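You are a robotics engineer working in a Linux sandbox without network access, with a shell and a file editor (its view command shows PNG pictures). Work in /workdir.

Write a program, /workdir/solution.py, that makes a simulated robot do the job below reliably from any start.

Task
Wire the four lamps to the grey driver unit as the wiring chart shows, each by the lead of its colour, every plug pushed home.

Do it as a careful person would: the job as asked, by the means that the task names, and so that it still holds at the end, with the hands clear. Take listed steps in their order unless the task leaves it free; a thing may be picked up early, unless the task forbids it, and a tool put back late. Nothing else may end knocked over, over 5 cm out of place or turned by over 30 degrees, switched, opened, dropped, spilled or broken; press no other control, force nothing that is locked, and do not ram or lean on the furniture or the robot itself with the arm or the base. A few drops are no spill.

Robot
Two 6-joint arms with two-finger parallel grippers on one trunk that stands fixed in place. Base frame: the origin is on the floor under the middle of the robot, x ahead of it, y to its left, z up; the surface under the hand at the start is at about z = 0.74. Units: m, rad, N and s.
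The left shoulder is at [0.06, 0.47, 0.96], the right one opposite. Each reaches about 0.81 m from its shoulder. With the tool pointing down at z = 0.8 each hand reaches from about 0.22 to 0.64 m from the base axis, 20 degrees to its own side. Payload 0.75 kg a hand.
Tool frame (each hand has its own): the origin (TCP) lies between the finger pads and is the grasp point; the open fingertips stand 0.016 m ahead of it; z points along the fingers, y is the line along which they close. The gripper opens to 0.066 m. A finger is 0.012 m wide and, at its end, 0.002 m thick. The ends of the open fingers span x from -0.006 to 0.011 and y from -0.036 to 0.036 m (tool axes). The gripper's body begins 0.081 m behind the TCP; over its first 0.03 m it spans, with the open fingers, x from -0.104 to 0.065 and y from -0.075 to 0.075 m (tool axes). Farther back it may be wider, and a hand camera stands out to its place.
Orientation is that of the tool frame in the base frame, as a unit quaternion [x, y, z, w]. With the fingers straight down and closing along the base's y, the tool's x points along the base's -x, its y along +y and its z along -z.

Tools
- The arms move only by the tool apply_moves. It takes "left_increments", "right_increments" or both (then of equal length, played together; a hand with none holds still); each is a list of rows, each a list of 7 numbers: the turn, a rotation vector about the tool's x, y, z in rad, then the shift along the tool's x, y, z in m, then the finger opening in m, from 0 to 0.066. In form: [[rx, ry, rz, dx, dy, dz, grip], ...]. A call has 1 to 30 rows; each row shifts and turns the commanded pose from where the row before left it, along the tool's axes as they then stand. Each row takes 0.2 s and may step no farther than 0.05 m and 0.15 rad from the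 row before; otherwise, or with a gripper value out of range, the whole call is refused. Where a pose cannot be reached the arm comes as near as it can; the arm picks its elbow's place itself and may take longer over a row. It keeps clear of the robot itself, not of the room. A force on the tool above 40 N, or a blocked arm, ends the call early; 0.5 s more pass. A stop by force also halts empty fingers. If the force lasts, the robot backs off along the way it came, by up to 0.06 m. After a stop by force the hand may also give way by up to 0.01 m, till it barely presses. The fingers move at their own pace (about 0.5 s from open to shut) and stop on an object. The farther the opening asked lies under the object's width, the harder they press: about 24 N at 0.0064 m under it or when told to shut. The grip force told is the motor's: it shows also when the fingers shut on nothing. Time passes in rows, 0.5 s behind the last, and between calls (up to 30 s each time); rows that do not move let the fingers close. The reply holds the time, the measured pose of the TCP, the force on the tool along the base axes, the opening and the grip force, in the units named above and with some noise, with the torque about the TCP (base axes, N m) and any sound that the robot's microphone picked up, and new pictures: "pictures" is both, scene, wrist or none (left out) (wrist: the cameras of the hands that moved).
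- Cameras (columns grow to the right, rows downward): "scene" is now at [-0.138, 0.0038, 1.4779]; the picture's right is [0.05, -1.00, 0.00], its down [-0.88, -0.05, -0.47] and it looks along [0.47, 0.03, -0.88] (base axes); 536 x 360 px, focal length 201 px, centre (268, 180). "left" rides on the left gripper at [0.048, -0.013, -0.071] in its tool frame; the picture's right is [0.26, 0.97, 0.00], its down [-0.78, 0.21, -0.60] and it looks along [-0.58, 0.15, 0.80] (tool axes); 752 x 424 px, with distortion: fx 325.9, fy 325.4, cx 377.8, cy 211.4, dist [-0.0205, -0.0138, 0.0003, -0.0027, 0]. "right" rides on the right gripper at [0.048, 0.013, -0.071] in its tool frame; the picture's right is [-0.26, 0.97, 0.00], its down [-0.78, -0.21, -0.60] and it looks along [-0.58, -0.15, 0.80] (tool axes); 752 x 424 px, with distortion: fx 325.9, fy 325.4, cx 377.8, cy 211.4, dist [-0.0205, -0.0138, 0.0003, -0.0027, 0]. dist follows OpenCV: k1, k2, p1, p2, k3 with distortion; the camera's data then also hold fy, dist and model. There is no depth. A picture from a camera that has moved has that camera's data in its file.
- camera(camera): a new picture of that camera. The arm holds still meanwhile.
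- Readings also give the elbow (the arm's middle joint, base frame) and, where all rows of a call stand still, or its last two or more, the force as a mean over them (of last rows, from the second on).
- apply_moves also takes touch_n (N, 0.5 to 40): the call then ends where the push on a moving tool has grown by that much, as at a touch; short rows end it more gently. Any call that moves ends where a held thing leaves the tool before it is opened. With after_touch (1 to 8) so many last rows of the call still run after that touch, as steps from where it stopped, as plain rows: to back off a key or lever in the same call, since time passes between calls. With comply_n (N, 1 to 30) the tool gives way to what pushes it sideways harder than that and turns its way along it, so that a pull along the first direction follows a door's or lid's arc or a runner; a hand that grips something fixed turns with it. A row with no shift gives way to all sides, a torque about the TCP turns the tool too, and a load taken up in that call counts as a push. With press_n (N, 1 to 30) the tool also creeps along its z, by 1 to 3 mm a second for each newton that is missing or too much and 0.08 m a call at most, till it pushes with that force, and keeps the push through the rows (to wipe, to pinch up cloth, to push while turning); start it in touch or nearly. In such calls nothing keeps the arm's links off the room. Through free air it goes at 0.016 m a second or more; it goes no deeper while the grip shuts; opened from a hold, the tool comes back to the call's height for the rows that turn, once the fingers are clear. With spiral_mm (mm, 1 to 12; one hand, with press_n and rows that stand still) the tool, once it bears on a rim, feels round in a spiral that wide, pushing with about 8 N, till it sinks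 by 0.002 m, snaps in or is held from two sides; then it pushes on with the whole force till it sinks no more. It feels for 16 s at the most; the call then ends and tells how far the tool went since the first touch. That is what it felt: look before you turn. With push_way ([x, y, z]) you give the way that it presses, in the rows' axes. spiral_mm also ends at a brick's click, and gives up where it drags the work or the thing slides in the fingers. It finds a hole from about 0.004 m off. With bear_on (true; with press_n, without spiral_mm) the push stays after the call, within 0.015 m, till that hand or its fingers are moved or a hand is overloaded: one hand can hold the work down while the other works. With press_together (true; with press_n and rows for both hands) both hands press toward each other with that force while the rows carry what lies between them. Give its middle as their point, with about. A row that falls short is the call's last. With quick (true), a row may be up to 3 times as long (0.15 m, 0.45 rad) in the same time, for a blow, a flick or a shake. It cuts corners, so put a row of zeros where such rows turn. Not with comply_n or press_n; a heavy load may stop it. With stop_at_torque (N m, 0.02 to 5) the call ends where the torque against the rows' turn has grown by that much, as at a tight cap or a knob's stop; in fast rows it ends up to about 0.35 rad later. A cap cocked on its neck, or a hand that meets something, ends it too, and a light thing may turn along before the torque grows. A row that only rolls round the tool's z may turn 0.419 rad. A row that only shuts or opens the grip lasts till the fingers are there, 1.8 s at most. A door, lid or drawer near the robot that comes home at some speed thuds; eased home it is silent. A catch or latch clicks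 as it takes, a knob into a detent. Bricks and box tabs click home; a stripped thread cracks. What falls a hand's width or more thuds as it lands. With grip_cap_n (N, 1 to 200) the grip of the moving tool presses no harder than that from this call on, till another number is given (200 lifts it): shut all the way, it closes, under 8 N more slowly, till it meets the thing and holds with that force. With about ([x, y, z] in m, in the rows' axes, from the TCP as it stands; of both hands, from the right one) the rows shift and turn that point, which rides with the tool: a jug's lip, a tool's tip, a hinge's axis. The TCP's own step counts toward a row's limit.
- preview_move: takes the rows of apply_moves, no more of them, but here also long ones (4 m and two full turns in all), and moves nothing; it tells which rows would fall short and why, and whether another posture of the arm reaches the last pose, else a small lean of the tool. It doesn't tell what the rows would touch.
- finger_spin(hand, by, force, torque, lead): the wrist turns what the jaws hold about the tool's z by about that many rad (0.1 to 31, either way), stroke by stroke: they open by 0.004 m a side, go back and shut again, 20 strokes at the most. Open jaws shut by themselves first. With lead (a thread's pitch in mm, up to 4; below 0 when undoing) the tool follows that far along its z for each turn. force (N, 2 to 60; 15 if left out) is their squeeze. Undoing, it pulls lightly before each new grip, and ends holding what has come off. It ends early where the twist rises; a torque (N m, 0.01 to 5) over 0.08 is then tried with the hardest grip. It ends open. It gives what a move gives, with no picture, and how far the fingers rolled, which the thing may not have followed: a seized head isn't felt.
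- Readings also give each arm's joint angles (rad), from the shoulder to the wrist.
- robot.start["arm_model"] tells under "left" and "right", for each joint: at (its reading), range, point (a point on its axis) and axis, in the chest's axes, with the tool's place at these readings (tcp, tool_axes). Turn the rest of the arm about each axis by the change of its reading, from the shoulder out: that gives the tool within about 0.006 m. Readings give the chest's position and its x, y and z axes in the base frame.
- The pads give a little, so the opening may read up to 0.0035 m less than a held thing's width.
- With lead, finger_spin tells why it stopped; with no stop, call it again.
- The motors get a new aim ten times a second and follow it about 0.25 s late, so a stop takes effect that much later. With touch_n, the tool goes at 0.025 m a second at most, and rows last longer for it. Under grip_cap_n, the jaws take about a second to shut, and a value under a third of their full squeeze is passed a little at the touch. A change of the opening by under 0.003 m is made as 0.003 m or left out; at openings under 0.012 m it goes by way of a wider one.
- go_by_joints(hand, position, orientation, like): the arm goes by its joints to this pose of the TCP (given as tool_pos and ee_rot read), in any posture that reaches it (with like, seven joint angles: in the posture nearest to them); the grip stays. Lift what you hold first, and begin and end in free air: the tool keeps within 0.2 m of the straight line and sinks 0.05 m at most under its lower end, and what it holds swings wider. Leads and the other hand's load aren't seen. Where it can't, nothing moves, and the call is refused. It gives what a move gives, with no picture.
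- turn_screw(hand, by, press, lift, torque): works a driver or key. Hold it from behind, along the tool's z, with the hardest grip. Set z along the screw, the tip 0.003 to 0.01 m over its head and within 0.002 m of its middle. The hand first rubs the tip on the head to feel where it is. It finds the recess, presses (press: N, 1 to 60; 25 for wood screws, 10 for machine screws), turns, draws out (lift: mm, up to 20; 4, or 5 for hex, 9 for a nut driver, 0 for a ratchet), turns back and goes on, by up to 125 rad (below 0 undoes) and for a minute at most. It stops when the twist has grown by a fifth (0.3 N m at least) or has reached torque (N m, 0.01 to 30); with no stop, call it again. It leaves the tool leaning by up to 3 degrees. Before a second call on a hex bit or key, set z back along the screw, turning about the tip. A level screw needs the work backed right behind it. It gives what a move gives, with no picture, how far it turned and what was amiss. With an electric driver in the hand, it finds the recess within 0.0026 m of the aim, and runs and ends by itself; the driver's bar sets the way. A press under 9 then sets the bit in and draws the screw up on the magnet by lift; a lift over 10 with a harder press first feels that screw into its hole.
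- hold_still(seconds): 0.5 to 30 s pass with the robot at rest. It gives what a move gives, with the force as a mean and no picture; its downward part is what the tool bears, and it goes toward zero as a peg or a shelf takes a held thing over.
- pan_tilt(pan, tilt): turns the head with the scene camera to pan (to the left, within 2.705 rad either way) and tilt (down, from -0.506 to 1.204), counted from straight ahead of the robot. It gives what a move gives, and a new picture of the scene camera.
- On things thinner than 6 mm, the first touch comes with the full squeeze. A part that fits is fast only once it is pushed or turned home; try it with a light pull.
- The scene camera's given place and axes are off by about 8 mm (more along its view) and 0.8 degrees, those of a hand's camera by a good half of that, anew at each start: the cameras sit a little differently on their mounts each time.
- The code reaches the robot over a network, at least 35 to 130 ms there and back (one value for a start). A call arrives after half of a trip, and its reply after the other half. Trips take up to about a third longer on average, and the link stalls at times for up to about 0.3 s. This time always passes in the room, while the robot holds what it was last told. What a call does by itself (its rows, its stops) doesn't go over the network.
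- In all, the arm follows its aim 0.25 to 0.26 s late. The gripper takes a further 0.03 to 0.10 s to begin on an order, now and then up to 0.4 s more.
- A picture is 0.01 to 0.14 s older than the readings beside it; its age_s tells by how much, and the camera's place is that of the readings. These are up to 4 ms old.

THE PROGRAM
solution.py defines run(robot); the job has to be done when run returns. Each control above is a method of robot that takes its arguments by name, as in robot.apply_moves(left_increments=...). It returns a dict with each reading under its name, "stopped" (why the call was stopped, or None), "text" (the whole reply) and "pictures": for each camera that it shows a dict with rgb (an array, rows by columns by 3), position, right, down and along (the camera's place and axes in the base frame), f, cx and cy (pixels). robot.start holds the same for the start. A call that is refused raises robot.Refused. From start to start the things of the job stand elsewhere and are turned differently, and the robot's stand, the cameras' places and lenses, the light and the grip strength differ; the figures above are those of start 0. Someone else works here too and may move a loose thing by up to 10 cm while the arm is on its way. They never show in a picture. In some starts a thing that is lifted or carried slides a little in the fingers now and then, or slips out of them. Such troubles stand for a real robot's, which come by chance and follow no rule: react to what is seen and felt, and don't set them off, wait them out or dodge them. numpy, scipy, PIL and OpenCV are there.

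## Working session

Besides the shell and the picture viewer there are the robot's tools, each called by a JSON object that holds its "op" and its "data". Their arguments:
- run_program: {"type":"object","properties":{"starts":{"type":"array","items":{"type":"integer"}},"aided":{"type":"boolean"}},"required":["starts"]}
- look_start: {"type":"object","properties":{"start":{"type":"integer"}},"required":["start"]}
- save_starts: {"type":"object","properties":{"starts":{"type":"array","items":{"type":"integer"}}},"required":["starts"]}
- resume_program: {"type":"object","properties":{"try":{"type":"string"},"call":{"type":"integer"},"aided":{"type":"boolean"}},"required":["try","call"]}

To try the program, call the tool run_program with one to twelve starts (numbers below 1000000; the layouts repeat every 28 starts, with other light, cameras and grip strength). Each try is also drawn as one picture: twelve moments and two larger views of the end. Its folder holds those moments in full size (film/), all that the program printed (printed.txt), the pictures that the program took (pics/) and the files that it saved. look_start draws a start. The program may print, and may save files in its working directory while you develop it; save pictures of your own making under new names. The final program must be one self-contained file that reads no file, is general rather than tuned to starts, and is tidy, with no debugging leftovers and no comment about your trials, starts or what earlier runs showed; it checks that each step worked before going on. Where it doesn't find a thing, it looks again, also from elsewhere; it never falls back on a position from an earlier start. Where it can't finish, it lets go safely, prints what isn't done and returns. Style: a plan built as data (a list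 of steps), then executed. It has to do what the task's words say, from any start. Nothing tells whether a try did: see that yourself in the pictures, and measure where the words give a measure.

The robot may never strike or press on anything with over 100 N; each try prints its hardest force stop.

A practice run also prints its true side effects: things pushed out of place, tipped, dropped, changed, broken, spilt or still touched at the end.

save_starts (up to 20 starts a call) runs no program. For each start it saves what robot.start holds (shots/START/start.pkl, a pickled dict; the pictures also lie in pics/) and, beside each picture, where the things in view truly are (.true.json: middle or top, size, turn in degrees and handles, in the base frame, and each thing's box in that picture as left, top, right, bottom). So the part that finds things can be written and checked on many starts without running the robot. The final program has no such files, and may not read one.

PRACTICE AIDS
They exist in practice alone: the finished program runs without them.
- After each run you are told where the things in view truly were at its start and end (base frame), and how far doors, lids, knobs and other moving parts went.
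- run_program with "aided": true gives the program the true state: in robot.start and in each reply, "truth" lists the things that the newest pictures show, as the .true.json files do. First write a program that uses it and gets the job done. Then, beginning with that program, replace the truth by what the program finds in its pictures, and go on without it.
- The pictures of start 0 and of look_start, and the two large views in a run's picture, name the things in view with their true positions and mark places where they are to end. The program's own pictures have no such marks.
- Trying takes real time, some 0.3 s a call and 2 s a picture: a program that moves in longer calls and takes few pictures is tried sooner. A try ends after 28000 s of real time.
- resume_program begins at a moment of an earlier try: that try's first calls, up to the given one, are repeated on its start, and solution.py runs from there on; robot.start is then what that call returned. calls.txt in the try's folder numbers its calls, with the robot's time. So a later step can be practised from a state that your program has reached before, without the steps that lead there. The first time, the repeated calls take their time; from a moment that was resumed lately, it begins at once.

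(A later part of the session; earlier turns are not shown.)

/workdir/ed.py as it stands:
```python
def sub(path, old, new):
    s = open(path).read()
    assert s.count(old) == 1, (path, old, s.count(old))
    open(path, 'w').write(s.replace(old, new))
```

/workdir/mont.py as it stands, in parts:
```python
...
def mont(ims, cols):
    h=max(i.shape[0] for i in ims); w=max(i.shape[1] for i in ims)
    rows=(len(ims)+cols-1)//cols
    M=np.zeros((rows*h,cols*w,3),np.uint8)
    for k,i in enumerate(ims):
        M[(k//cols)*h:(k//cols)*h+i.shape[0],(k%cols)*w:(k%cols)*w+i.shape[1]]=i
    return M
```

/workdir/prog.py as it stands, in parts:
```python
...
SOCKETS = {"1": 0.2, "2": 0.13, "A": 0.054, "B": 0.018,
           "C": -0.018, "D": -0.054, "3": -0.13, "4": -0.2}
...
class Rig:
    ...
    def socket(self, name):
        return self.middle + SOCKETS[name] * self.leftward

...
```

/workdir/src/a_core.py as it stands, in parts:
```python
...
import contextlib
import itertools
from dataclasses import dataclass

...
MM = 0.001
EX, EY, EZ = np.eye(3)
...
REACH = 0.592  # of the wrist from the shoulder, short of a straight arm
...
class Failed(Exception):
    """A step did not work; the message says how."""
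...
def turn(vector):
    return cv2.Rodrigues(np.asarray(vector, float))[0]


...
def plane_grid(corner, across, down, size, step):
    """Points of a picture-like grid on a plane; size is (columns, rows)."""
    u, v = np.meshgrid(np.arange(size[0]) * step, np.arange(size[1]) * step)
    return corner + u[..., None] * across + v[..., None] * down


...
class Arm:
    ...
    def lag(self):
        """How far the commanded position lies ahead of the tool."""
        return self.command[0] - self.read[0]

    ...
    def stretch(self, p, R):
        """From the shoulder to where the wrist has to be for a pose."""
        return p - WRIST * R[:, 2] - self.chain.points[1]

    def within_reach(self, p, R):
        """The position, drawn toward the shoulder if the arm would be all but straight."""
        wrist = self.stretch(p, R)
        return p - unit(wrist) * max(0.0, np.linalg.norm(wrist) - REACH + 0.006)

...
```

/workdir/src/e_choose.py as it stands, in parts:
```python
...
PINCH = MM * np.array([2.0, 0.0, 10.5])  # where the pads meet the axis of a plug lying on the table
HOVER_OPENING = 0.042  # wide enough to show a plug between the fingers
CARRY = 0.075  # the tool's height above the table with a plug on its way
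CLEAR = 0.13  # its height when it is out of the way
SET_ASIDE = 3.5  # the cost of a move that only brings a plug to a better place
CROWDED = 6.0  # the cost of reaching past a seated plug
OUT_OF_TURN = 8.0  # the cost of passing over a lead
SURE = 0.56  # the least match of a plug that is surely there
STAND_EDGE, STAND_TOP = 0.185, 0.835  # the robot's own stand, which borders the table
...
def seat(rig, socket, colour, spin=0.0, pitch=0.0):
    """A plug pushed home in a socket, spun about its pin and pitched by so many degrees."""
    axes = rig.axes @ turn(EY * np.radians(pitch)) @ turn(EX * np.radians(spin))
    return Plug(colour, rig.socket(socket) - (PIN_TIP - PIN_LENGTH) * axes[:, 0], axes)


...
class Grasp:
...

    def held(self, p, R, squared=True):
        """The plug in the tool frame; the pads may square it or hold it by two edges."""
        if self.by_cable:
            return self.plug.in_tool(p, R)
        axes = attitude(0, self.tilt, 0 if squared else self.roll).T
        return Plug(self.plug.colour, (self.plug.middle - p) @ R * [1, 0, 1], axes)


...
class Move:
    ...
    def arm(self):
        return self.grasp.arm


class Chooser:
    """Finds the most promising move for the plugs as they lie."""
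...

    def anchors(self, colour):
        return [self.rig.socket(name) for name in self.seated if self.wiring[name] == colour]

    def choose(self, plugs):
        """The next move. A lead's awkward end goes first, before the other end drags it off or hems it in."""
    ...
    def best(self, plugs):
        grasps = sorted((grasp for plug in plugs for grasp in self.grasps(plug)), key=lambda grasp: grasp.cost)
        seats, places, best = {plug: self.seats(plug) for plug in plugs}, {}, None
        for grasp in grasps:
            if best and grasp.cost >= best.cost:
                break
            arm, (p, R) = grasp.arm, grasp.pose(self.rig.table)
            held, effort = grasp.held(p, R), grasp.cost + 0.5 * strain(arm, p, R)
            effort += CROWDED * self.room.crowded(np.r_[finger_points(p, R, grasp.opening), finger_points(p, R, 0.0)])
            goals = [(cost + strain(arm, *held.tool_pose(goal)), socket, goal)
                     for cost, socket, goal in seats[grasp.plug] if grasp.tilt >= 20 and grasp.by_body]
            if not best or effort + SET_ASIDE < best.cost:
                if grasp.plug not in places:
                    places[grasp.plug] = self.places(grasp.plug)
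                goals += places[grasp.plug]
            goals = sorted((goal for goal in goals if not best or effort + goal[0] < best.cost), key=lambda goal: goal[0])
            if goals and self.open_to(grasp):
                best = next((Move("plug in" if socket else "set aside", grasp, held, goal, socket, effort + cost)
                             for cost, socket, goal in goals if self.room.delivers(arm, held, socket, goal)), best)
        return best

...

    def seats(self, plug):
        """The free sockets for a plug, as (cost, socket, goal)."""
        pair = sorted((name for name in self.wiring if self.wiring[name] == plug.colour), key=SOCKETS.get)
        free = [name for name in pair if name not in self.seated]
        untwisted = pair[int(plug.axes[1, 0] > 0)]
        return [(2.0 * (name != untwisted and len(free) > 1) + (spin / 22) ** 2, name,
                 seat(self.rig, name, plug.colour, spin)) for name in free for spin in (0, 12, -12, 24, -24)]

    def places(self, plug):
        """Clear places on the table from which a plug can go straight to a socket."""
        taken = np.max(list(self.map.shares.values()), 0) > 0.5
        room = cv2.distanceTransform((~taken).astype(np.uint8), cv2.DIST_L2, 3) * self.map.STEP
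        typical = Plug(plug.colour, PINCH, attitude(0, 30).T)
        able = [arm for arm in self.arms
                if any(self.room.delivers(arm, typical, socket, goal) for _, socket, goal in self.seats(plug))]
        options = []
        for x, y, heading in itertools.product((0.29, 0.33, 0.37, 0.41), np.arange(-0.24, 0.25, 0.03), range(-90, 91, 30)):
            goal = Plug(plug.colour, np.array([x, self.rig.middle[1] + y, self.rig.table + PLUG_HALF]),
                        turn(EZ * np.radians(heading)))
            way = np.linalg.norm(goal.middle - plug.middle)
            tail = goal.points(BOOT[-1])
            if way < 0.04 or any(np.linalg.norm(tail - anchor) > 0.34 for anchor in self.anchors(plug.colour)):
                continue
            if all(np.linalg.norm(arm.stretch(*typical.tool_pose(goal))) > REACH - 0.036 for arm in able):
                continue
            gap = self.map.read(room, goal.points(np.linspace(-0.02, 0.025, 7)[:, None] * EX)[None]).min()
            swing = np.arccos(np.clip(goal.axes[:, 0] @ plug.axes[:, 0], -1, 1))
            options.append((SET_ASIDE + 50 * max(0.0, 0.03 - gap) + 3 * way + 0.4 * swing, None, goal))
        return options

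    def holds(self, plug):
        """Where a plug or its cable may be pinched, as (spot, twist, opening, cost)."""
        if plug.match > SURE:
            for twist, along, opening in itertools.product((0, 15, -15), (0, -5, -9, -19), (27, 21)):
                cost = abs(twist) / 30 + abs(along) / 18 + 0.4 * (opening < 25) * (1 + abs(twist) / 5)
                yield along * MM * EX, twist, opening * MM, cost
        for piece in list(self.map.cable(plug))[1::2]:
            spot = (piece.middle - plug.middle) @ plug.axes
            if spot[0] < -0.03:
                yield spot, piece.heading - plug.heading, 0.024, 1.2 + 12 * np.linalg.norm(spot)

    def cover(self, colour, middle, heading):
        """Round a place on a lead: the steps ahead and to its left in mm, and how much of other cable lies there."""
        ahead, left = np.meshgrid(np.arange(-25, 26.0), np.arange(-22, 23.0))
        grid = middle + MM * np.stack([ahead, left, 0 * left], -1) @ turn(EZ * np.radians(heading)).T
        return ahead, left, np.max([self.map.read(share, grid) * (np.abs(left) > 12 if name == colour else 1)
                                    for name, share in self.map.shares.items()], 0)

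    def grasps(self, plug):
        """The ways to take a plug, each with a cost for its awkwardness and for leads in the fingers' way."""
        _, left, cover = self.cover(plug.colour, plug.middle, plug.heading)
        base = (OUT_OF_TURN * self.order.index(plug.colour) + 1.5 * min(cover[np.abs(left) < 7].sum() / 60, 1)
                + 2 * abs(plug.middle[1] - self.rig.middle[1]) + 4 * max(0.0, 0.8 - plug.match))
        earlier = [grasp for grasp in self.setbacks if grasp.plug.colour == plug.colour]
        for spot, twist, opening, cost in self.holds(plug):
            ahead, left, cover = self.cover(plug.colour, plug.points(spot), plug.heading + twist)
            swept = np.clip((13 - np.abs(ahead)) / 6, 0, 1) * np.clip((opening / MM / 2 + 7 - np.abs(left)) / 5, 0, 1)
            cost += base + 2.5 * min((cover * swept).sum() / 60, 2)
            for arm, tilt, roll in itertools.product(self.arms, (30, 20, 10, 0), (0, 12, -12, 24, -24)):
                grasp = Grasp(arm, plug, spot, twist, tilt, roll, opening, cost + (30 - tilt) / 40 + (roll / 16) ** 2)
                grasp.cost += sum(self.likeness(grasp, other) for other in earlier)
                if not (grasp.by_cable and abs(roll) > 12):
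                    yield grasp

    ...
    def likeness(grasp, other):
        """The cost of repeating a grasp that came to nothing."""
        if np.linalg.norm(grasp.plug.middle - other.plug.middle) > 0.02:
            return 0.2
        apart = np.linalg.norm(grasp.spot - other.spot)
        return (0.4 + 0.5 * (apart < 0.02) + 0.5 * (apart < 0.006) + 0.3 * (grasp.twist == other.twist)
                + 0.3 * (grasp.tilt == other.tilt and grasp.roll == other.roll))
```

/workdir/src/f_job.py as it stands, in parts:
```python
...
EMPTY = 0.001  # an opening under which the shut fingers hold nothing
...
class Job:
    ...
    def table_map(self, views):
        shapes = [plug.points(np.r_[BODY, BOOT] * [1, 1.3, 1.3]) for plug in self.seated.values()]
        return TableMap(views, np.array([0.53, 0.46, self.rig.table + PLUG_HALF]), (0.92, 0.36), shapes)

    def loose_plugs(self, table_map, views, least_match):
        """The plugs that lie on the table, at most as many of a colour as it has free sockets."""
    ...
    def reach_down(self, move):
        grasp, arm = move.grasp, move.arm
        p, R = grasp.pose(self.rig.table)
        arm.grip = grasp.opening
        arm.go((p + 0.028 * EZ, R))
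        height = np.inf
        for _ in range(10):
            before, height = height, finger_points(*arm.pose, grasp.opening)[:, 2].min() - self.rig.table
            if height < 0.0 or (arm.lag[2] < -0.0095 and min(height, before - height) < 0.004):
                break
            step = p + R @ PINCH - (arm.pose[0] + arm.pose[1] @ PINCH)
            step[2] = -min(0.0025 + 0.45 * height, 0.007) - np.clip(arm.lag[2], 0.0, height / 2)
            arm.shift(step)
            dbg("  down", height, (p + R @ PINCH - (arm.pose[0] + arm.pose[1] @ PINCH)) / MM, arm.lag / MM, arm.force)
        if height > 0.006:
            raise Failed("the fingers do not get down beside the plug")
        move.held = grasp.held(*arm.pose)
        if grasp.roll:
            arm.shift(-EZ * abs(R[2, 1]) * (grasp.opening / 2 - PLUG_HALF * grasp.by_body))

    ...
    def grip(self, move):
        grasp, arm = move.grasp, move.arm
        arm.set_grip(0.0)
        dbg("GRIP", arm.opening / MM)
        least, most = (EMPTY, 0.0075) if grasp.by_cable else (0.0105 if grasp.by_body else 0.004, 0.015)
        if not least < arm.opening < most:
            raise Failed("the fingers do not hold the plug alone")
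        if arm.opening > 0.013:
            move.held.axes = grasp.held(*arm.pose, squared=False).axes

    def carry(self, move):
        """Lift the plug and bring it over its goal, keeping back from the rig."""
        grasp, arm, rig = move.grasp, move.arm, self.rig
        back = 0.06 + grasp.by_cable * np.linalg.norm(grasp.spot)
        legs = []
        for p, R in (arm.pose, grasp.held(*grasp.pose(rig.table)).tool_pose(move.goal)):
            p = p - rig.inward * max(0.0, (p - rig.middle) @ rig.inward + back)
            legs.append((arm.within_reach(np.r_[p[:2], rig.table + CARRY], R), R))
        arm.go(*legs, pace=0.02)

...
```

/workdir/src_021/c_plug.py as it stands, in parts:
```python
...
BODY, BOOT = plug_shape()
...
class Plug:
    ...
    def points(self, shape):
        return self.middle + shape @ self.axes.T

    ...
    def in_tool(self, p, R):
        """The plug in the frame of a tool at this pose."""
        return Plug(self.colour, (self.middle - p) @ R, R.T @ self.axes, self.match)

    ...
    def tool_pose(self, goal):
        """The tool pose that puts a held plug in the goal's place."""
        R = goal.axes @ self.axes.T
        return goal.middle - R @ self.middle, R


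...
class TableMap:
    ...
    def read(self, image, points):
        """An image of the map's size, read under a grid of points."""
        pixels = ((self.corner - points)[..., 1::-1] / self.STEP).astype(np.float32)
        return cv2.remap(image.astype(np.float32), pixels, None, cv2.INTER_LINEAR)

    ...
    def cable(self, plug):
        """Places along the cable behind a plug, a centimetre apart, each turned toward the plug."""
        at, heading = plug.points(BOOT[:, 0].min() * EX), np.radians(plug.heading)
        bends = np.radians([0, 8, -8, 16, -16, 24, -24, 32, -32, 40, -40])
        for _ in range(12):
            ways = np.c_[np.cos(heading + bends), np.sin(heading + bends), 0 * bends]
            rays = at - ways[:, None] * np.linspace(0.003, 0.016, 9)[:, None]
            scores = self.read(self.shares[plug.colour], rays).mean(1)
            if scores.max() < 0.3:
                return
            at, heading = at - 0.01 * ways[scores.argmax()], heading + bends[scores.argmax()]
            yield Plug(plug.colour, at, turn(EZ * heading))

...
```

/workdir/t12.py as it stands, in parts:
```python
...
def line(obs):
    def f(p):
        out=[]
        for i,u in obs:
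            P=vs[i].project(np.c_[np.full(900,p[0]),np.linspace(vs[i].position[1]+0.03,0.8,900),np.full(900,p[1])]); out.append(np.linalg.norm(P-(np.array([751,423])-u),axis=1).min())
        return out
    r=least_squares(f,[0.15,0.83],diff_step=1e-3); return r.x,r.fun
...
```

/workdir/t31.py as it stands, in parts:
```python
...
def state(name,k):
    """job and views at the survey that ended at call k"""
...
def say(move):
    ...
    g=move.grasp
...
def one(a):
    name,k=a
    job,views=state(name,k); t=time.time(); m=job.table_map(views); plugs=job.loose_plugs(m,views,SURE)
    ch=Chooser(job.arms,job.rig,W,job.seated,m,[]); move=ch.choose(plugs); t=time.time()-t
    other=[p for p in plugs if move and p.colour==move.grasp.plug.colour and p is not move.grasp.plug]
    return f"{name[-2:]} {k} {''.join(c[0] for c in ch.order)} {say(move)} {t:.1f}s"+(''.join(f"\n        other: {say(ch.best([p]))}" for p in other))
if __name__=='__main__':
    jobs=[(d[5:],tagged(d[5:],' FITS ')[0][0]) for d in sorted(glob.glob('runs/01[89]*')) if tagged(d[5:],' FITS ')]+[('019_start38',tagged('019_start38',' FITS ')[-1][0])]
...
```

```bash
cd /workdir && cp -r src src_022 && python - <<'EOF'
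from ed import sub
E='src/e_choose.py'
sub(E,'''CARRY = 0.075  # the tool's height above the table with a plug on its way
CLEAR = 0.13  # its height when it is out of the way
''','''DRAG, CARRY, CLEAR = 0.04, 0.075, 0.13  # the tool's height above the table: with a cable, with a plug, empty
''')
sub(E,'''CROWDED = 6.0  # the cost of reaching past a seated plug
OUT_OF_TURN = 8.0''','''CROWDED = 6.0  # the cost of reaching past a seated plug or into a wired lead's loop
OUT_OF_TURN = 10.0''')
sub(E,'''    def held(self, p, R, squared=True):
        """The plug in the tool frame; the pads may square it or hold it by two edges."""
        if self.by_cable:
            return self.plug.in_tool(p, R)
''','''    def trailing(self, distance):
        """The plug in line with the pinched cable, so far from the pinch."""
        axes = turn(EZ * np.radians(self.plug.heading + self.twist))
        return Plug(self.plug.colour, self.plug.points(self.spot) + distance * axes[:, 0], axes)

    def held(self, p, R, squared=True):
        """The plug in the tool frame; the pads may square it or hold it by two edges."""
        if self.by_cable:
            return self.trailing(np.linalg.norm(self.spot)).in_tool(p, R)
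''')
sub(E,'''        seats, places, best = {plug: self.seats(plug) for plug in plugs}, {}, None
''','''        seats, places = {plug: self.seats(plug) for plug in plugs}, functools.cache(self.places)
        asides, best = {}, None
''')
sub(E,'''                if grasp.plug not in places:
                    places[grasp.plug] = self.places(grasp.plug)
                goals += places[grasp.plug]
''','''                key = grasp.plug, *grasp.spot
                if key not in asides:
                    asides[key] = list(self.asides(grasp, places(grasp.plug)))
                goals += asides[key]
''')
sub(E,'''    def seats(self, plug):
        """The free sockets for a plug, as (cost, socket, goal)."""
        pair = sorted((name for name in self.wiring if self.wiring[name] == plug.colour), key=SOCKETS.get)
        free = [name for name in pair if name not in self.seated]
        untwisted = pair[int(plug.axes[1, 0] > 0)]
        return [(2.0 * (name != untwisted and len(free) > 1) + (spin / 22) ** 2, name,
                 seat(self.rig, name, plug.colour, spin)) for name in free for spin in (0, 12, -12, 24, -24)]

    def places(self, plug):
        """Clear places on the table from which a plug can go straight to a socket."""
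''','''    def loops_round(self, colour, point):
        """The colours of the other wired leads that pass between a point and the robot."""
        grid = plane_grid(point + [-0.008, 0.006, 0], -EY, -EX, (13, 200), MM)
        return [other for other, share in self.map.shares.items()
                if other != colour and self.anchors(other) and self.map.read(share, grid).sum() > 20]

    def seats(self, plug):
        """The free sockets for a plug, as (cost, socket, goal)."""
        pair = self.pair(plug.colour)
        free = [name for name in pair if name not in self.seated]
        loops = [self.pair(colour) for colour in self.loops_round(plug.colour, plug.middle)]
        options = []
        for name, spin in itertools.product(free, (0, 12, -12, 24, -24)):
            twisted = len(free) > 1 and name != pair[int(plug.axes[1, 0] > 0)]
            hooked = any(not SOCKETS[right] < SOCKETS[name] < SOCKETS[left] for right, left in loops)
            options.append((2.0 * twisted + CROWDED * hooked + (spin / 22) ** 2, name,
                            seat(self.rig, name, plug.colour, spin)))
        return options

    def asides(self, grasp, places):
        """The places for a grasp to set its plug aside, as (cost, None, goal). A cable is drawn out lengthwise."""
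        colour, length = grasp.plug.colour, max(np.linalg.norm(grasp.spot), 0.025)
        nearest, rate = (grasp.trailing(-0.035), 12) if grasp.by_cable else (grasp.plug, 3)
        effort = SET_ASIDE + CROWDED * bool(self.loops_round(colour, grasp.plug.points(grasp.spot)))
        for cost, goal in places:
            if all(np.linalg.norm(goal.points(-length * EX) - anchor) + length < LEAD for anchor in self.anchors(colour)):
                swing = np.arccos(np.clip(goal.axes[:, 0] @ nearest.axes[:, 0], -1, 1))
                yield effort + cost + rate * np.linalg.norm(goal.middle - nearest.middle) + 0.4 * swing, None, goal

    def places(self, plug):
        """Clear places on the table from which a plug can go straight to a socket, as (cost, goal)."""
''')
sub(E,'''            way = np.linalg.norm(goal.middle - plug.middle)
            tail = goal.points(BOOT[-1])
            if way < 0.04 or any(np.linalg.norm(tail - anchor) > 0.34 for anchor in self.anchors(plug.colour)):
                continue
            if all(np.linalg.norm(arm.stretch(*typical.tool_pose(goal))) > REACH - 0.036 for arm in able):
                continue
            gap = self.map.read(room, goal.points(np.linspace(-0.02, 0.025, 7)[:, None] * EX)[None]).min()
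            swing = np.arccos(np.clip(goal.axes[:, 0] @ plug.axes[:, 0], -1, 1))
            options.append((SET_ASIDE + 50 * max(0.0, 0.03 - gap) + 3 * way + 0.4 * swing, None, goal))
        return options
''','''            reached = any(np.linalg.norm(arm.stretch(*typical.tool_pose(goal))) < REACH - 0.036 for arm in able)
            if reached and np.linalg.norm(goal.middle - plug.middle) > 0.04:
                gap = self.map.read(room, goal.points(np.linspace(-0.02, 0.025, 7)[:, None] * EX)[None]).min()
                options.append((50 * max(0.0, 0.03 - gap) + 3.0 * bool(self.loops_round(plug.colour, goal.middle)), goal))
        return options
''')
sub(E,'''        taken = np.max(list(self.map.shares.values()), 0) > 0.5
''','''        taken = np.max([share for colour, share in self.map.shares.items() if colour != plug.colour], 0) > 0.5
''')
sub(E,'''    def anchors(self, colour):
        return [self.rig.socket(name) for name in self.seated if self.wiring[name] == colour]
''','''    def pair(self, colour):
        """A lead's two sockets, the right one first."""
        return sorted((name for name in self.wiring if self.wiring[name] == colour), key=SOCKETS.get)

    def anchors(self, colour):
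        return [self.rig.socket(name) for name in self.pair(colour) if name in self.seated]
''')
sub(E,'''(0, 15, -15), (0, -5, -9, -19), (27, 21)):
                cost = abs(twist) / 30 + abs(along) / 18 + 0.4''','''(0, 15, -15), (-2, -6, -9, -19), (27, 21)):
                cost = abs(twist) / 30 + abs(along + 2) / 15 + 0.4''')
sub(E,'''        base = (OUT_OF_TURN * self.order.index(plug.colour) + 1.5 * min(cover[np.abs(left) < 7].sum() / 60, 1)
                + 2 * abs(plug.middle[1] - self.rig.middle[1]) + 4 * max(0.0, 0.8 - plug.match))
''','''        overlaid = 3.0 * min(cover[np.abs(left) < 7].sum() / 60, 1)
        base = (OUT_OF_TURN * self.order.index(plug.colour) + 2 * abs(plug.middle[1] - self.rig.middle[1])
                + 4 * max(0.0, 0.8 - plug.match))
''')
sub(E,'''            cost += base + 2.5 * min((cover * swept).sum() / 60, 2)
''','''            cost += base + 5.0 * min((cover * swept).sum() / 60, 2)
''')
sub(E,'''                grasp.cost += sum(self.likeness(grasp, other) for other in earlier)
''','''                grasp.cost += overlaid * (not grasp.by_cable) + sum(self.likeness(grasp, other) for other in earlier)
''')
sub(E,'''SURE = 0.56''','''LEAD = 0.365  # how far a plug's middle can get from the socket that holds its other end
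SURE = 0.56''')
sub('src/a_core.py','import itertools\n','import functools\nimport itertools\n')
sub('src/c_plug.py','''        for _ in range(12):
            ways''','''        for _ in range(16):
            ways''')
F='src/f_job.py'
sub(F,'''        back = 0.06 + grasp.by_cable * np.linalg.norm(grasp.spot)
        legs = []
''','''        height, legs = rig.table + (DRAG if grasp.by_cable else CARRY), []
''')
sub(F,'''@ rig.inward + back)
            legs.append((arm.within_reach(np.r_[p[:2], rig.table + CARRY], R), R))''','''@ rig.inward + 0.06)
            legs.append((arm.within_reach(np.r_[p[:2], height], R), R))''')
sub(F,'''            if height < 0.0 or (arm.lag[2] < -0.0095 and min(height, before - height) < 0.004):
                break
''','''            bearing = arm.lag[2] < -0.0095 or arm.force[2] > 10
            if height < 0.0 or (bearing and min(height, before - height) < 0.004):
                break
''')
sub(F,'''        least, most = (EMPTY, 0.0075) if grasp.by_cable else (0.0105 if grasp.by_body else 0.004, 0.015)
        if not least < arm.opening < most:
            raise Failed("the fingers do not hold the plug alone")
''','''        least, most = (0.0105, 0.013) if grasp.by_body else (EMPTY, 0.0035) if grasp.by_cable else (0.004, 0.013)
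        if not least < arm.opening < most + 0.002 * (abs(grasp.roll) > 12):
            raise Failed("the fingers do not hold the plug or its cable alone")
''')
EOF
grep -h -A14 "set_aside" runs/0{19,2}*/out.txt | grep -E "MOVE.*set_aside|GRIP" | sed -E 's/.*(along \S+).*/\1/' | tr '\n' ' ' | cut -c1-900
cat > t32.py <<'EOF'
from t31 import *
def one2(a):
    name,k=a; t=time.time()
    job,views=state(name,k); views=views[-4:] if len(views)<12 else views[-12:]; m=job.table_map(views); plugs=job.loose_plugs(m,views,SURE if len(views)<12 else 0.3)
    t=time.time(); ch=Chooser(job.arms,job.rig,W,job.seated,m,[]); move=ch.choose(plugs); t=time.time()-t
    im=np.ascontiguousarray(np.clip(m.colours*175,0,255).astype(np.uint8)[...,::-1]); P=lambda p: tuple(np.round((m.corner-p)[1::-1]/m.STEP).astype(int).tolist())
    if move:
        g=move.grasp; a=g.plug.points(g.spot); pp,R=move.held.tool_pose(move.goal)
        cv2.arrowedLine(im,P(a),P(pp+R@PINCH),(255,255,255),1,tipLength=0.05); cv2.line(im,P(move.goal.points(-0.02*EX)),P(move.goal.tip),(255,0,255),2); cv2.circle(im,P(a),4,(0,0,0),1)
    cv2.putText(im,f'{name[-2:]} {k}',(64,280),0,0.7,(0,0,0),2)
    return f"{name[-2:]} {k} {len(views)} {''.join(job.seated)} {say(move)} {t:.1f}s",im[:,60:-60],move and move.socket
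if __name__=='__main__':
    jobs=[(a.split(':')[0],int(k)) for a in sys.argv[1:] for k in a.split(':')[1].split(',')]
    R=Pool(2).map(one2,jobs)
    for l,_,_ in R: print(l)
    cv2.imwrite('v/a.png',mont([r[1] for r in R],3))
EOF
python t32.py 021_start54:215,275,491,780 021_start48:147 021_start49:186 022_start60:146,228,350,382,415 022_start63:340
```

```text
along 0.0 [118] GRIP 12.0 along -0.044 along -0.111 [275] GRIP 2.3 along 0.0 [113] GRIP 11.8 along -0.045 [490] GRIP 4.0 along -0.019 [564] GRIP 7.3 along -0.082 [350] GRIP 2.4 
54 215 4 B31 blue [ 0.31  -0.134] -89 left t30 r0 w-24 spot[-137.   39.    0.] -> None [0.37  0.045] -90 cost 3.3 7.1 0.5s
54 275 4 B31C green [ 0.464 -0.039] 0 left t30 r0 w-8 spot[-107.   50.   -3.] -> None [0.33  0.015] -90 cost 2.8 7.2 2.1s
54 491 4 31BCD green [ 0.476 -0.071] 32 right t30 r0 w0 spot[-45.  -0.   0.] -> None [ 0.41  -0.075] 30 cost 2.0 6.1 1.0s
54 780 4 3CBA21D green [ 0.473 -0.027] -2 right t30 r12 w0 spot[-9. -0. -0.] -> 4 [ 0.488 -0.215] 0 cost 3.0 15.0 1.3s
48 147 4 D4 yellow [0.398 0.161] 94 left t30 r0 w0 spot[-2. -0. -0.] -> B [0.489 0.01 ] 1 cost 0.3 0.7 1.6s
49 186 4 A23 yellow [0.405 0.129] 57 right t20 r0 w-0 spot[-140.  -20.   -1.] -> None [ 0.33  -0.016] 90 cost 3.4 7.5 1.1s
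60 146 4 B3 red [0.351 0.304] 93 left t30 r0 w0 spot[-2. -0. -0.] -> 2 [0.489 0.164] -0 cost 0.5 0.5 1.0s
60 228 4 B3A2 green [ 0.431 -0.263] -74 right t30 r0 w0 spot[-2. -0. -0.] -> 4 [ 0.488 -0.166] -0 cost 0.8 0.8 1.4s
60 350 4 B3A2D41 blue [ 0.334 -0.087] -78 left t30 r0 w-32 spot[-61.  12.   1.] -> None [0.29  0.004] -90 cost 2.2 6.5 0.8s
60 382 4 B3A2D41 blue [ 0.357 -0.062] -74 left t30 r0 w-8 spot[-120.   22.    1.] -> None [0.33  0.094] -90 cost 2.9 6.5 0.8s
60 415 4 B3A2D41 blue [ 0.383 -0.053] -61 left t30 r0 w-16 spot[-101.   20.   -2.] -> None [0.33  0.094] -90 cost 3.2 7.1 0.8s
63 340 4 B34DA2C blue [0.197 0.33 ] 108 left t30 r12 w24 spot[-82. -14.  -0.] -> None [0.29 0.29] 90 cost 3.1 7.8 2.3s
```

View /workdir/v/a.png

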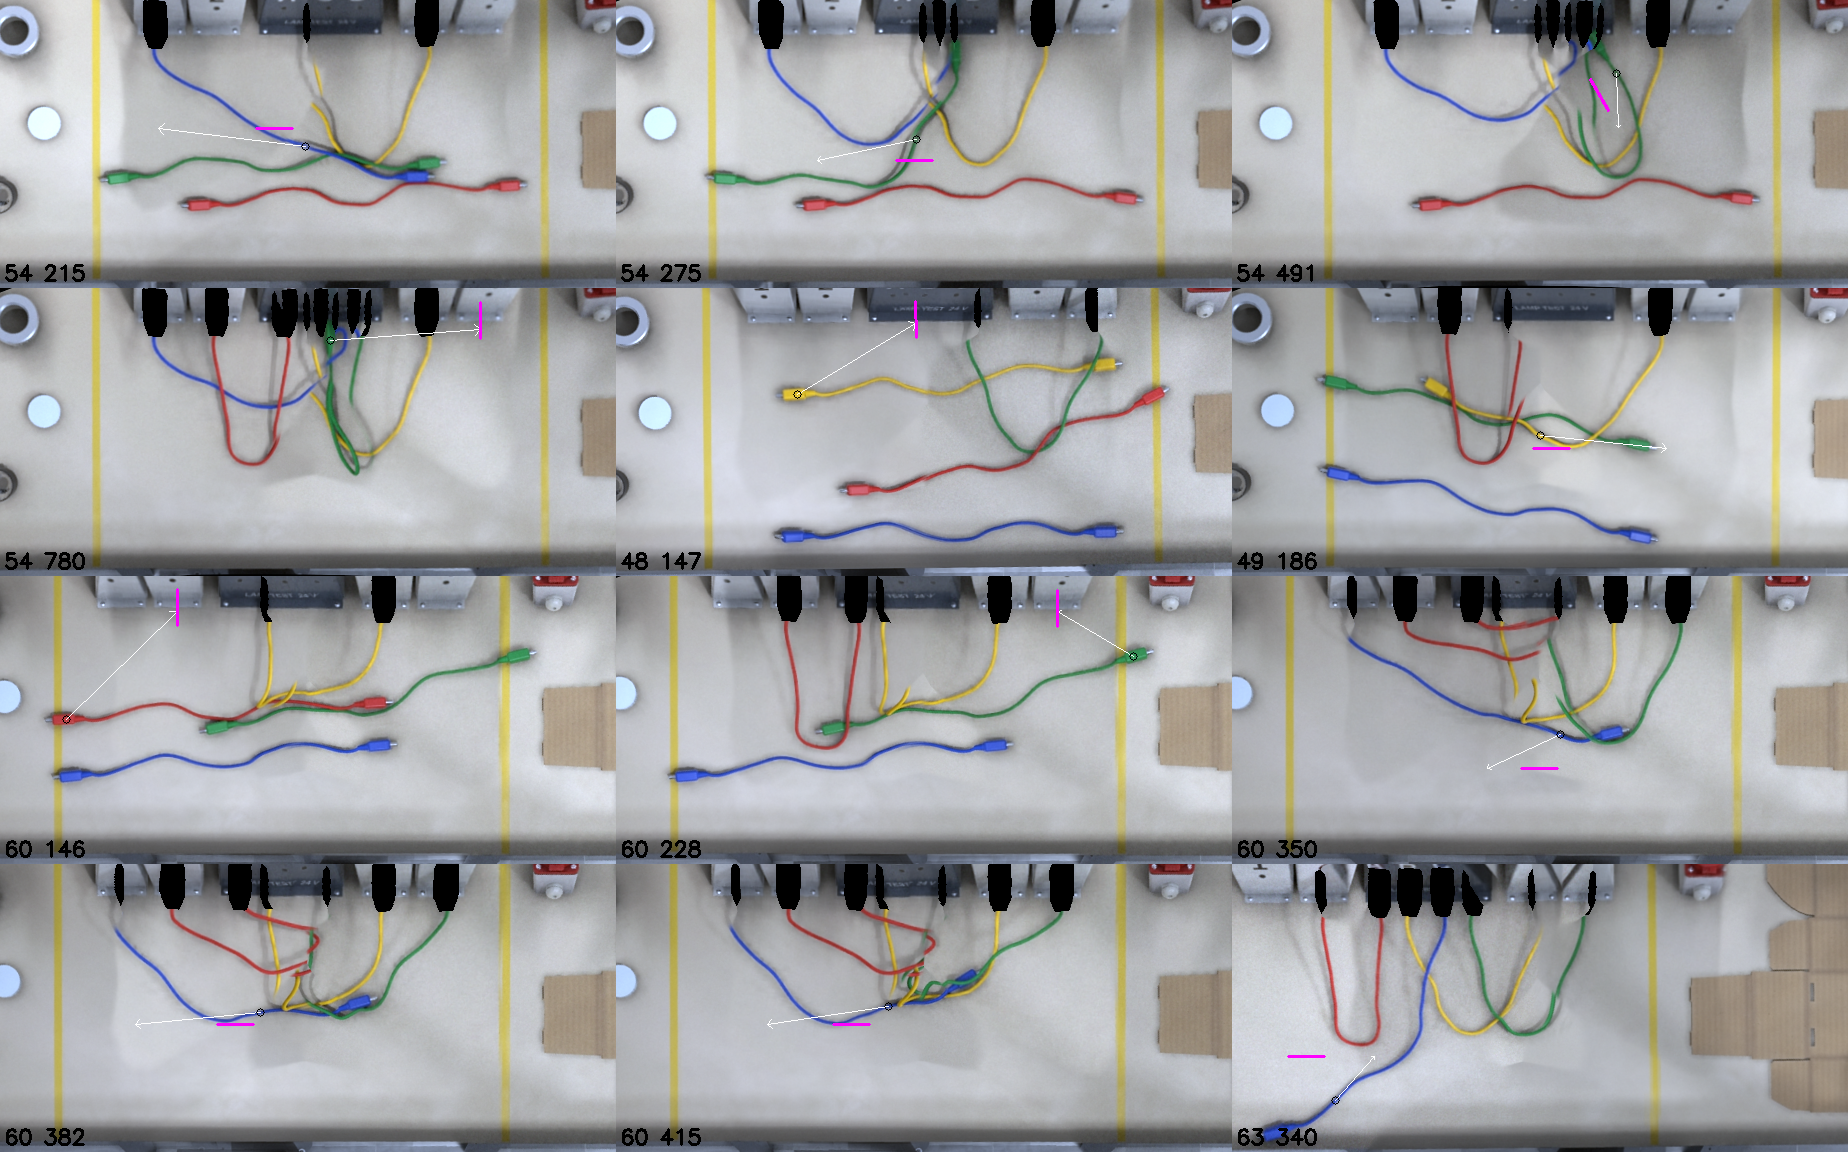

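```bash
cd /workdir && ls && cat b.sh && wc -l src/*.py && cat src/a_core.py
```

```text
D.pkl
G.pkl
P.pkl
R.pkl
__pycache__
b.sh
dev.py
ed.py
exp1.py
exp2.py
face.pkl
face.py
fing.py
fitarm.py
glyfit.py
kin.py
lay.py
lib0.py
lib1.py
maps.py
mont.py
o.sh
pic.py
pics
prog.py
pushes.py
rect.py
runs
seat.pkl
sfm.py
sheet.py
shots
show.py
solution.py
src
src_017
src_019
src_021
src_022
start0
sum.py
t1.py
t10.py
t11.py
t12.py
t13.py
t14.py
t15.py
t16.py
t17.py
t18.py
t19.py
t2.py
t20.py
t21.py
t22.py
t23.py
t24.py
t25.py
t26.py
t27.py
t28.py
t29.py
t3.py
t30.py
t31.py
t32.py
t33.py
t4.py
t5.py
t6.py
t7.py
t8.py
t9.py
v
#!/bin/sh
cat src/[a-z]_*.py > solution.py; python -m py_compile solution.py && echo built
  273 src/a_core.py
  186 src/b_rig.py
  238 src/c_plug.py
   39 src/d_chart.py
  297 src/e_choose.py
  460 src/f_job.py
   38 src/z_rec.py
 1531 total
"""Wire the four lamps to the driver unit as the wiring chart shows."""
import contextlib
import functools
import itertools
from dataclasses import dataclass

import cv2
import numpy as np
from scipy.optimize import least_squares
from scipy.spatial.transform import Rotation

MM = 0.001
EX, EY, EZ = np.eye(3)
SIDES = {"left": 1, "right": -1}
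JOINTS = [0, 1, 3, 4, 5, 6]  # the joint readings that belong to real joints
OPEN = 0.066
WRIST = 0.2  # behind the tool point
REACH = 0.592  # of the wrist from the shoulder, short of a straight arm
STIFFNESS = np.array([78.0, 215.0, 220.0, 47.0, 90.0, 47.0])  # of the joints, in N m per rad

# One finger as a wedge in the tool frame, y counted outward from its pad.
FINGER = MM * np.array([(7.2, 0.5, 18.8), (7.2, 2.5, 18.8), (-2.2, 0.5, 17.4), (-2.2, 2.5, 17.4),
                        (-27, 7, -50), (18, 12, -50), (28, 31, -50), (-27, 45, -50)])


class Failed(Exception):
    """A step did not work; the message says how."""


# ---------------------------------------------------------------- geometry

def turn(vector):
    return cv2.Rodrigues(np.asarray(vector, float))[0]


def turn_vector(matrix):
    return Rotation.from_matrix(matrix).as_rotvec()


def attitude(yaw=0.0, tilt=0.0, roll=0.0):
    """Tool axes, fingers down, then tilted ahead, rolled and yawed (degrees)."""
    yaw, tilt, roll = np.radians([yaw, tilt, roll])
    return turn(EZ * yaw) @ turn(EX * roll) @ turn(-EY * tilt) @ np.diag([-1.0, 1.0, -1.0])


def unit(vector):
    return vector / np.linalg.norm(vector, axis=-1, keepdims=True)


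def plane_grid(corner, across, down, size, step):
    """Points of a picture-like grid on a plane; size is (columns, rows)."""
    u, v = np.meshgrid(np.arange(size[0]) * step, np.arange(size[1]) * step)
    return corner + u[..., None] * across + v[..., None] * down


class Chain:
    """Kinematics of one arm."""

    def __init__(self, model, chest):
        self.home = np.array(model["at"])[JOINTS]
        self.limits = np.array(model["range"])[JOINTS]
        self.points = np.array(model["point"])[JOINTS] + chest
        self.axes = unit(np.array(model["axis"])[JOINTS])
        self.tcp = np.array(model["tcp"]) + chest
        self.tool = Rotation.from_matrix(np.array(model["tool_axes"]).T).as_matrix()

    def links(self, q):
        """Tool position and axes, and each joint's point and axis."""
        R, t, points, axes = np.eye(3), np.zeros(3), [], []
        for point, axis, angle in zip(self.points, self.axes, q - self.home):
            points.append(R @ point + t)
            axes.append(R @ axis)
            R = R @ turn(axis * angle)
            t = points[-1] - R @ point
        return R @ self.tcp + t, R @ self.tool, np.array(points), np.array(axes)

    def pose(self, q):
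        return self.links(q)[:2]

    def jacobian(self, q):
        p, R, points, axes = self.links(q)
        return p, R, np.vstack([np.cross(axes, p - points).T, axes.T])

    def solve(self, p, R, q):
        """Joint angles near q that give the pose, or None."""
        for _ in range(40):
            at, axes, J = self.jacobian(q)
            error = np.r_[p - at, turn_vector(R @ axes.T)]
            if np.abs(error).max() < 1e-6:
                return q
            step = np.linalg.solve(J.T @ J + 1e-6 * np.eye(6), J.T @ error)
            q = q + step * min(1.0, 0.4 / np.abs(step).max())
        return None


class View:
    """A picture of a hand camera, placed by its arm's present calibration."""

    def __init__(self, arm, picture):
        self.arm, self.q, self.opening = arm, arm.q, arm.opening
        self.rgb = picture["rgb"]
        self.focal = np.array([picture["f"], picture["fy"]])
        self.centre = np.array([picture["cx"], picture["cy"]]) - 0.5
        self.lens = picture["dist"]
        self.marks = {}
        self.place(arm.errors)

    def place(self, errors):
        self.tcp, self.tool = self.arm.chain.pose(self.q + errors[:6])
        offset, axes = self.arm.mount
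        self.position = self.tcp + self.tool @ (offset + errors[9:12])
        self.axes = self.tool @ turn(errors[6:9]) @ axes

    def project(self, points):
        local = (points - self.position) @ self.axes
        depth = np.maximum(local[..., 2], 1e-3)
        x, y = local[..., 0] / depth, local[..., 1] / depth
        k1, k2, p1, p2 = self.lens[:4]
        r2 = np.minimum(x * x + y * y, 2.5)
        radial = 1 + k1 * r2 + k2 * r2 * r2
        x, y = np.clip(x, -9, 9), np.clip(y, -9, 9)
        return self.centre + self.focal * np.stack([
            x * radial + 2 * p1 * x * y + p2 * (r2 + 2 * x * x),
            y * radial + 2 * p2 * x * y + p1 * (r2 + 2 * y * y)], -1)

    def finger(self, side):
        return self.tcp + (FINGER + EY * self.opening / 2) * [1, side, 1] @ self.tool.T

    def free(self, margin, blockers=None):
        """Mask of the pixels clear of the blockers (convex point sets; both fingers if left out)."""
        mask = np.ones(self.rgb.shape[:2], np.uint8)
        for points in [self.finger(1), self.finger(-1)] if blockers is None else blockers:
            cv2.fillConvexPoly(mask, cv2.convexHull(np.round(self.project(points)).astype(np.int32)), 0)
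        return cv2.erode(mask, np.ones((2 * margin + 1,) * 2, np.uint8))

    def sample(self, image, points):
        """An image of this view's size, read where the view shows a grid of points."""
        pixels = self.project(points).astype(np.float32)
        return cv2.remap(image.astype(np.float32), pixels, None, cv2.INTER_LINEAR)

    def unwarp(self, grid, margin=4):
        """The colours at the grid's points, and which of the points are seen."""
        return self.sample(self.rgb, grid), self.sample(self.free(margin), grid) > 0.99


# -------------------------------------------------------------------- arms

class Arm:
    """One arm. Poses given to it and read from it are true, calibrated poses."""

    def __init__(self, robot, name):
        start = robot.start
        self.robot, self.name, self.side = robot, name, SIDES[name]
        self.chain = Chain(start["arm_model"][name], np.array(start["chest position"]))
        self.errors = np.zeros(12)  # six joint offsets, the camera's turn and its shift
        self.table_colour = None  # as this arm's camera shows it
        self.heard = ""
        self.take(start)
        self.command, self.grip = self.read, OPEN
        picture, (p, R) = start["pictures"][name], self.read
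        axes = np.array([picture["right"], picture["down"], picture["along"]]).T
        self.mount = R.T @ (picture["position"] - p), Rotation.from_matrix(R.T @ axes).as_matrix()

    def take(self, reply):
        def get(key):
            return np.array(reply[f"{self.name}_{key}"])
        self.read = get("tool_pos"), Rotation.from_quat(get("ee_rot")).as_matrix()
        angles = get("joint angles")[JOINTS]
        refined = self.chain.solve(*self.read, angles)
        self.q = angles if refined is None or np.abs(refined - angles).max() > 0.03 else refined
        self.force, self.opening = get("force"), float(get("opening"))

    @property
    def pose(self):
        return self.chain.pose(self.q + self.errors[:6])

    @property
    def lag(self):
        """How far the commanded position lies ahead of the tool."""
        return self.command[0] - self.read[0]

    @property
    def trail(self):
        """How far each joint lies behind its command."""
        commanded = self.chain.solve(*self.command, self.q)
        return np.zeros(6) if commanded is None else commanded - self.q

    def stretch(self, p, R):
        """From the shoulder to where the wrist has to be for a pose."""
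        return p - WRIST * R[:, 2] - self.chain.points[1]

    def within_reach(self, p, R):
        """The position, drawn toward the shoulder if the arm would be all but straight."""
        wrist = self.stretch(p, R)
        return p - unit(wrist) * max(0.0, np.linalg.norm(wrist) - REACH + 0.006)

    def posture(self, p, R):
        """True joint angles for a pose, elbow up, or None where there is little margin."""
        wrist = self.stretch(p, R)
        if np.linalg.norm(wrist) > REACH:
            return None
        bearing = -self.side * np.arctan2(wrist[1], wrist[0])
        yaw = np.arctan2(-R[0, 1], R[1, 1])
        q = self.chain.solve(p, R, np.array([bearing, 0.6, 1.4, 0.0, 1.1, bearing + self.side * yaw]))
        if q is None:
            return None
        q[5] = (q[5] + np.pi) % (2 * np.pi) - np.pi
        inside = (q > self.chain.limits[:, 0] + 0.1) & (q < self.chain.limits[:, 1] - 0.1)
        return q if inside.all() and q[4] > 0.25 else None

    def rows_to(self, p, R, pace):
        """Rows that bring the commanded pose, as the motors count it, straight to p, R."""
        at, axes = self.command
        spin = turn_vector(axes.T @ R)
        count = int(np.ceil(max(np.linalg.norm(p - at) / pace, np.linalg.norm(spin) / 0.148, 1e-9)))
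        rows = []
        for _ in range(count):
            rows.append([*(spin / count).tolist(), *(axes.T @ (p - at) / count).tolist(), self.grip])
            axes = axes @ turn(spin / count)
        self.command = p, R
        return rows

    def play(self, rows, **options):
        """Run rows and return the last reply; raises Failed if the robot broke them off."""
        for first in range(0, len(rows), 30):
            reply = self.robot.apply_moves(**{f"{self.name}_increments": rows[first:first + 30]}, **options)
            self.take(reply)
            self.heard += "".join(line for line in reply["text"].splitlines() if line.startswith("heard"))
            if reply["stopped"] or "out of reach" in reply["text"]:
                self.command = self.read
                raise Failed(f"the {self.name} hand was stopped: {reply['stopped'] or 'out of reach'}")
        return reply

    def go(self, *poses, pace=0.035):
        """Move through the poses in straight lines, turning the way the joints would."""
        goals = [self.posture(p, R) for p, R in poses]
        if any(goal is None for goal in goals):
            raise Failed(f"the {self.name} hand cannot reach its goal")
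        rows, q = [], self.q + self.errors[:6]
        for (p, _), goal in zip(poses, goals):
            at = self.chain.pose(q)[0]
            count = int(max(np.linalg.norm(p - at) / pace, np.abs(goal - q).max() / 0.12)) + 1
            for share in np.arange(1, count + 1) / count:
                between = q + share * (goal - q)
                axes = self.chain.pose(between)[1]
                straight = self.chain.solve(self.within_reach(at + share * (p - at), axes), axes, between)
                rows += self.rows_to(*self.chain.pose((between if straight is None else straight)
                                                      - self.errors[:6]), 0.049)
            q = goal
        self.play(rows)

    def shift(self, step, pace=0.02):
        """Shift the commanded position."""
        self.play(self.rows_to(self.command[0] + step, self.command[1], pace))

    def rise_to(self, height):
        p, R = self.pose
        self.shift(self.within_reach(p + EZ * max(0.0, height - p[2]), R) - p)

    def bear(self, q, trail, force):
        """Push with a force from the joint angles q: each soft joint is led by its share of the load."""
        lead = self.chain.jacobian(q)[2][:3].T @ force / STIFFNESS
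        start = self.q + self.trail
        count = int(np.abs(q + trail + lead - start).max() / 0.012) + 1
        self.play([row for between in np.linspace(start, q + trail + lead, count + 1)[1:]
                   for row in self.rows_to(*self.chain.pose(between), 0.049)])

        self.grip = opening
        self.play([[0.0] * 6 + [opening]] * 2)

    def look(self):
        return View(self, self.play([[0.0] * 6 + [self.grip]], pictures="wrist")["pictures"][self.name])
```

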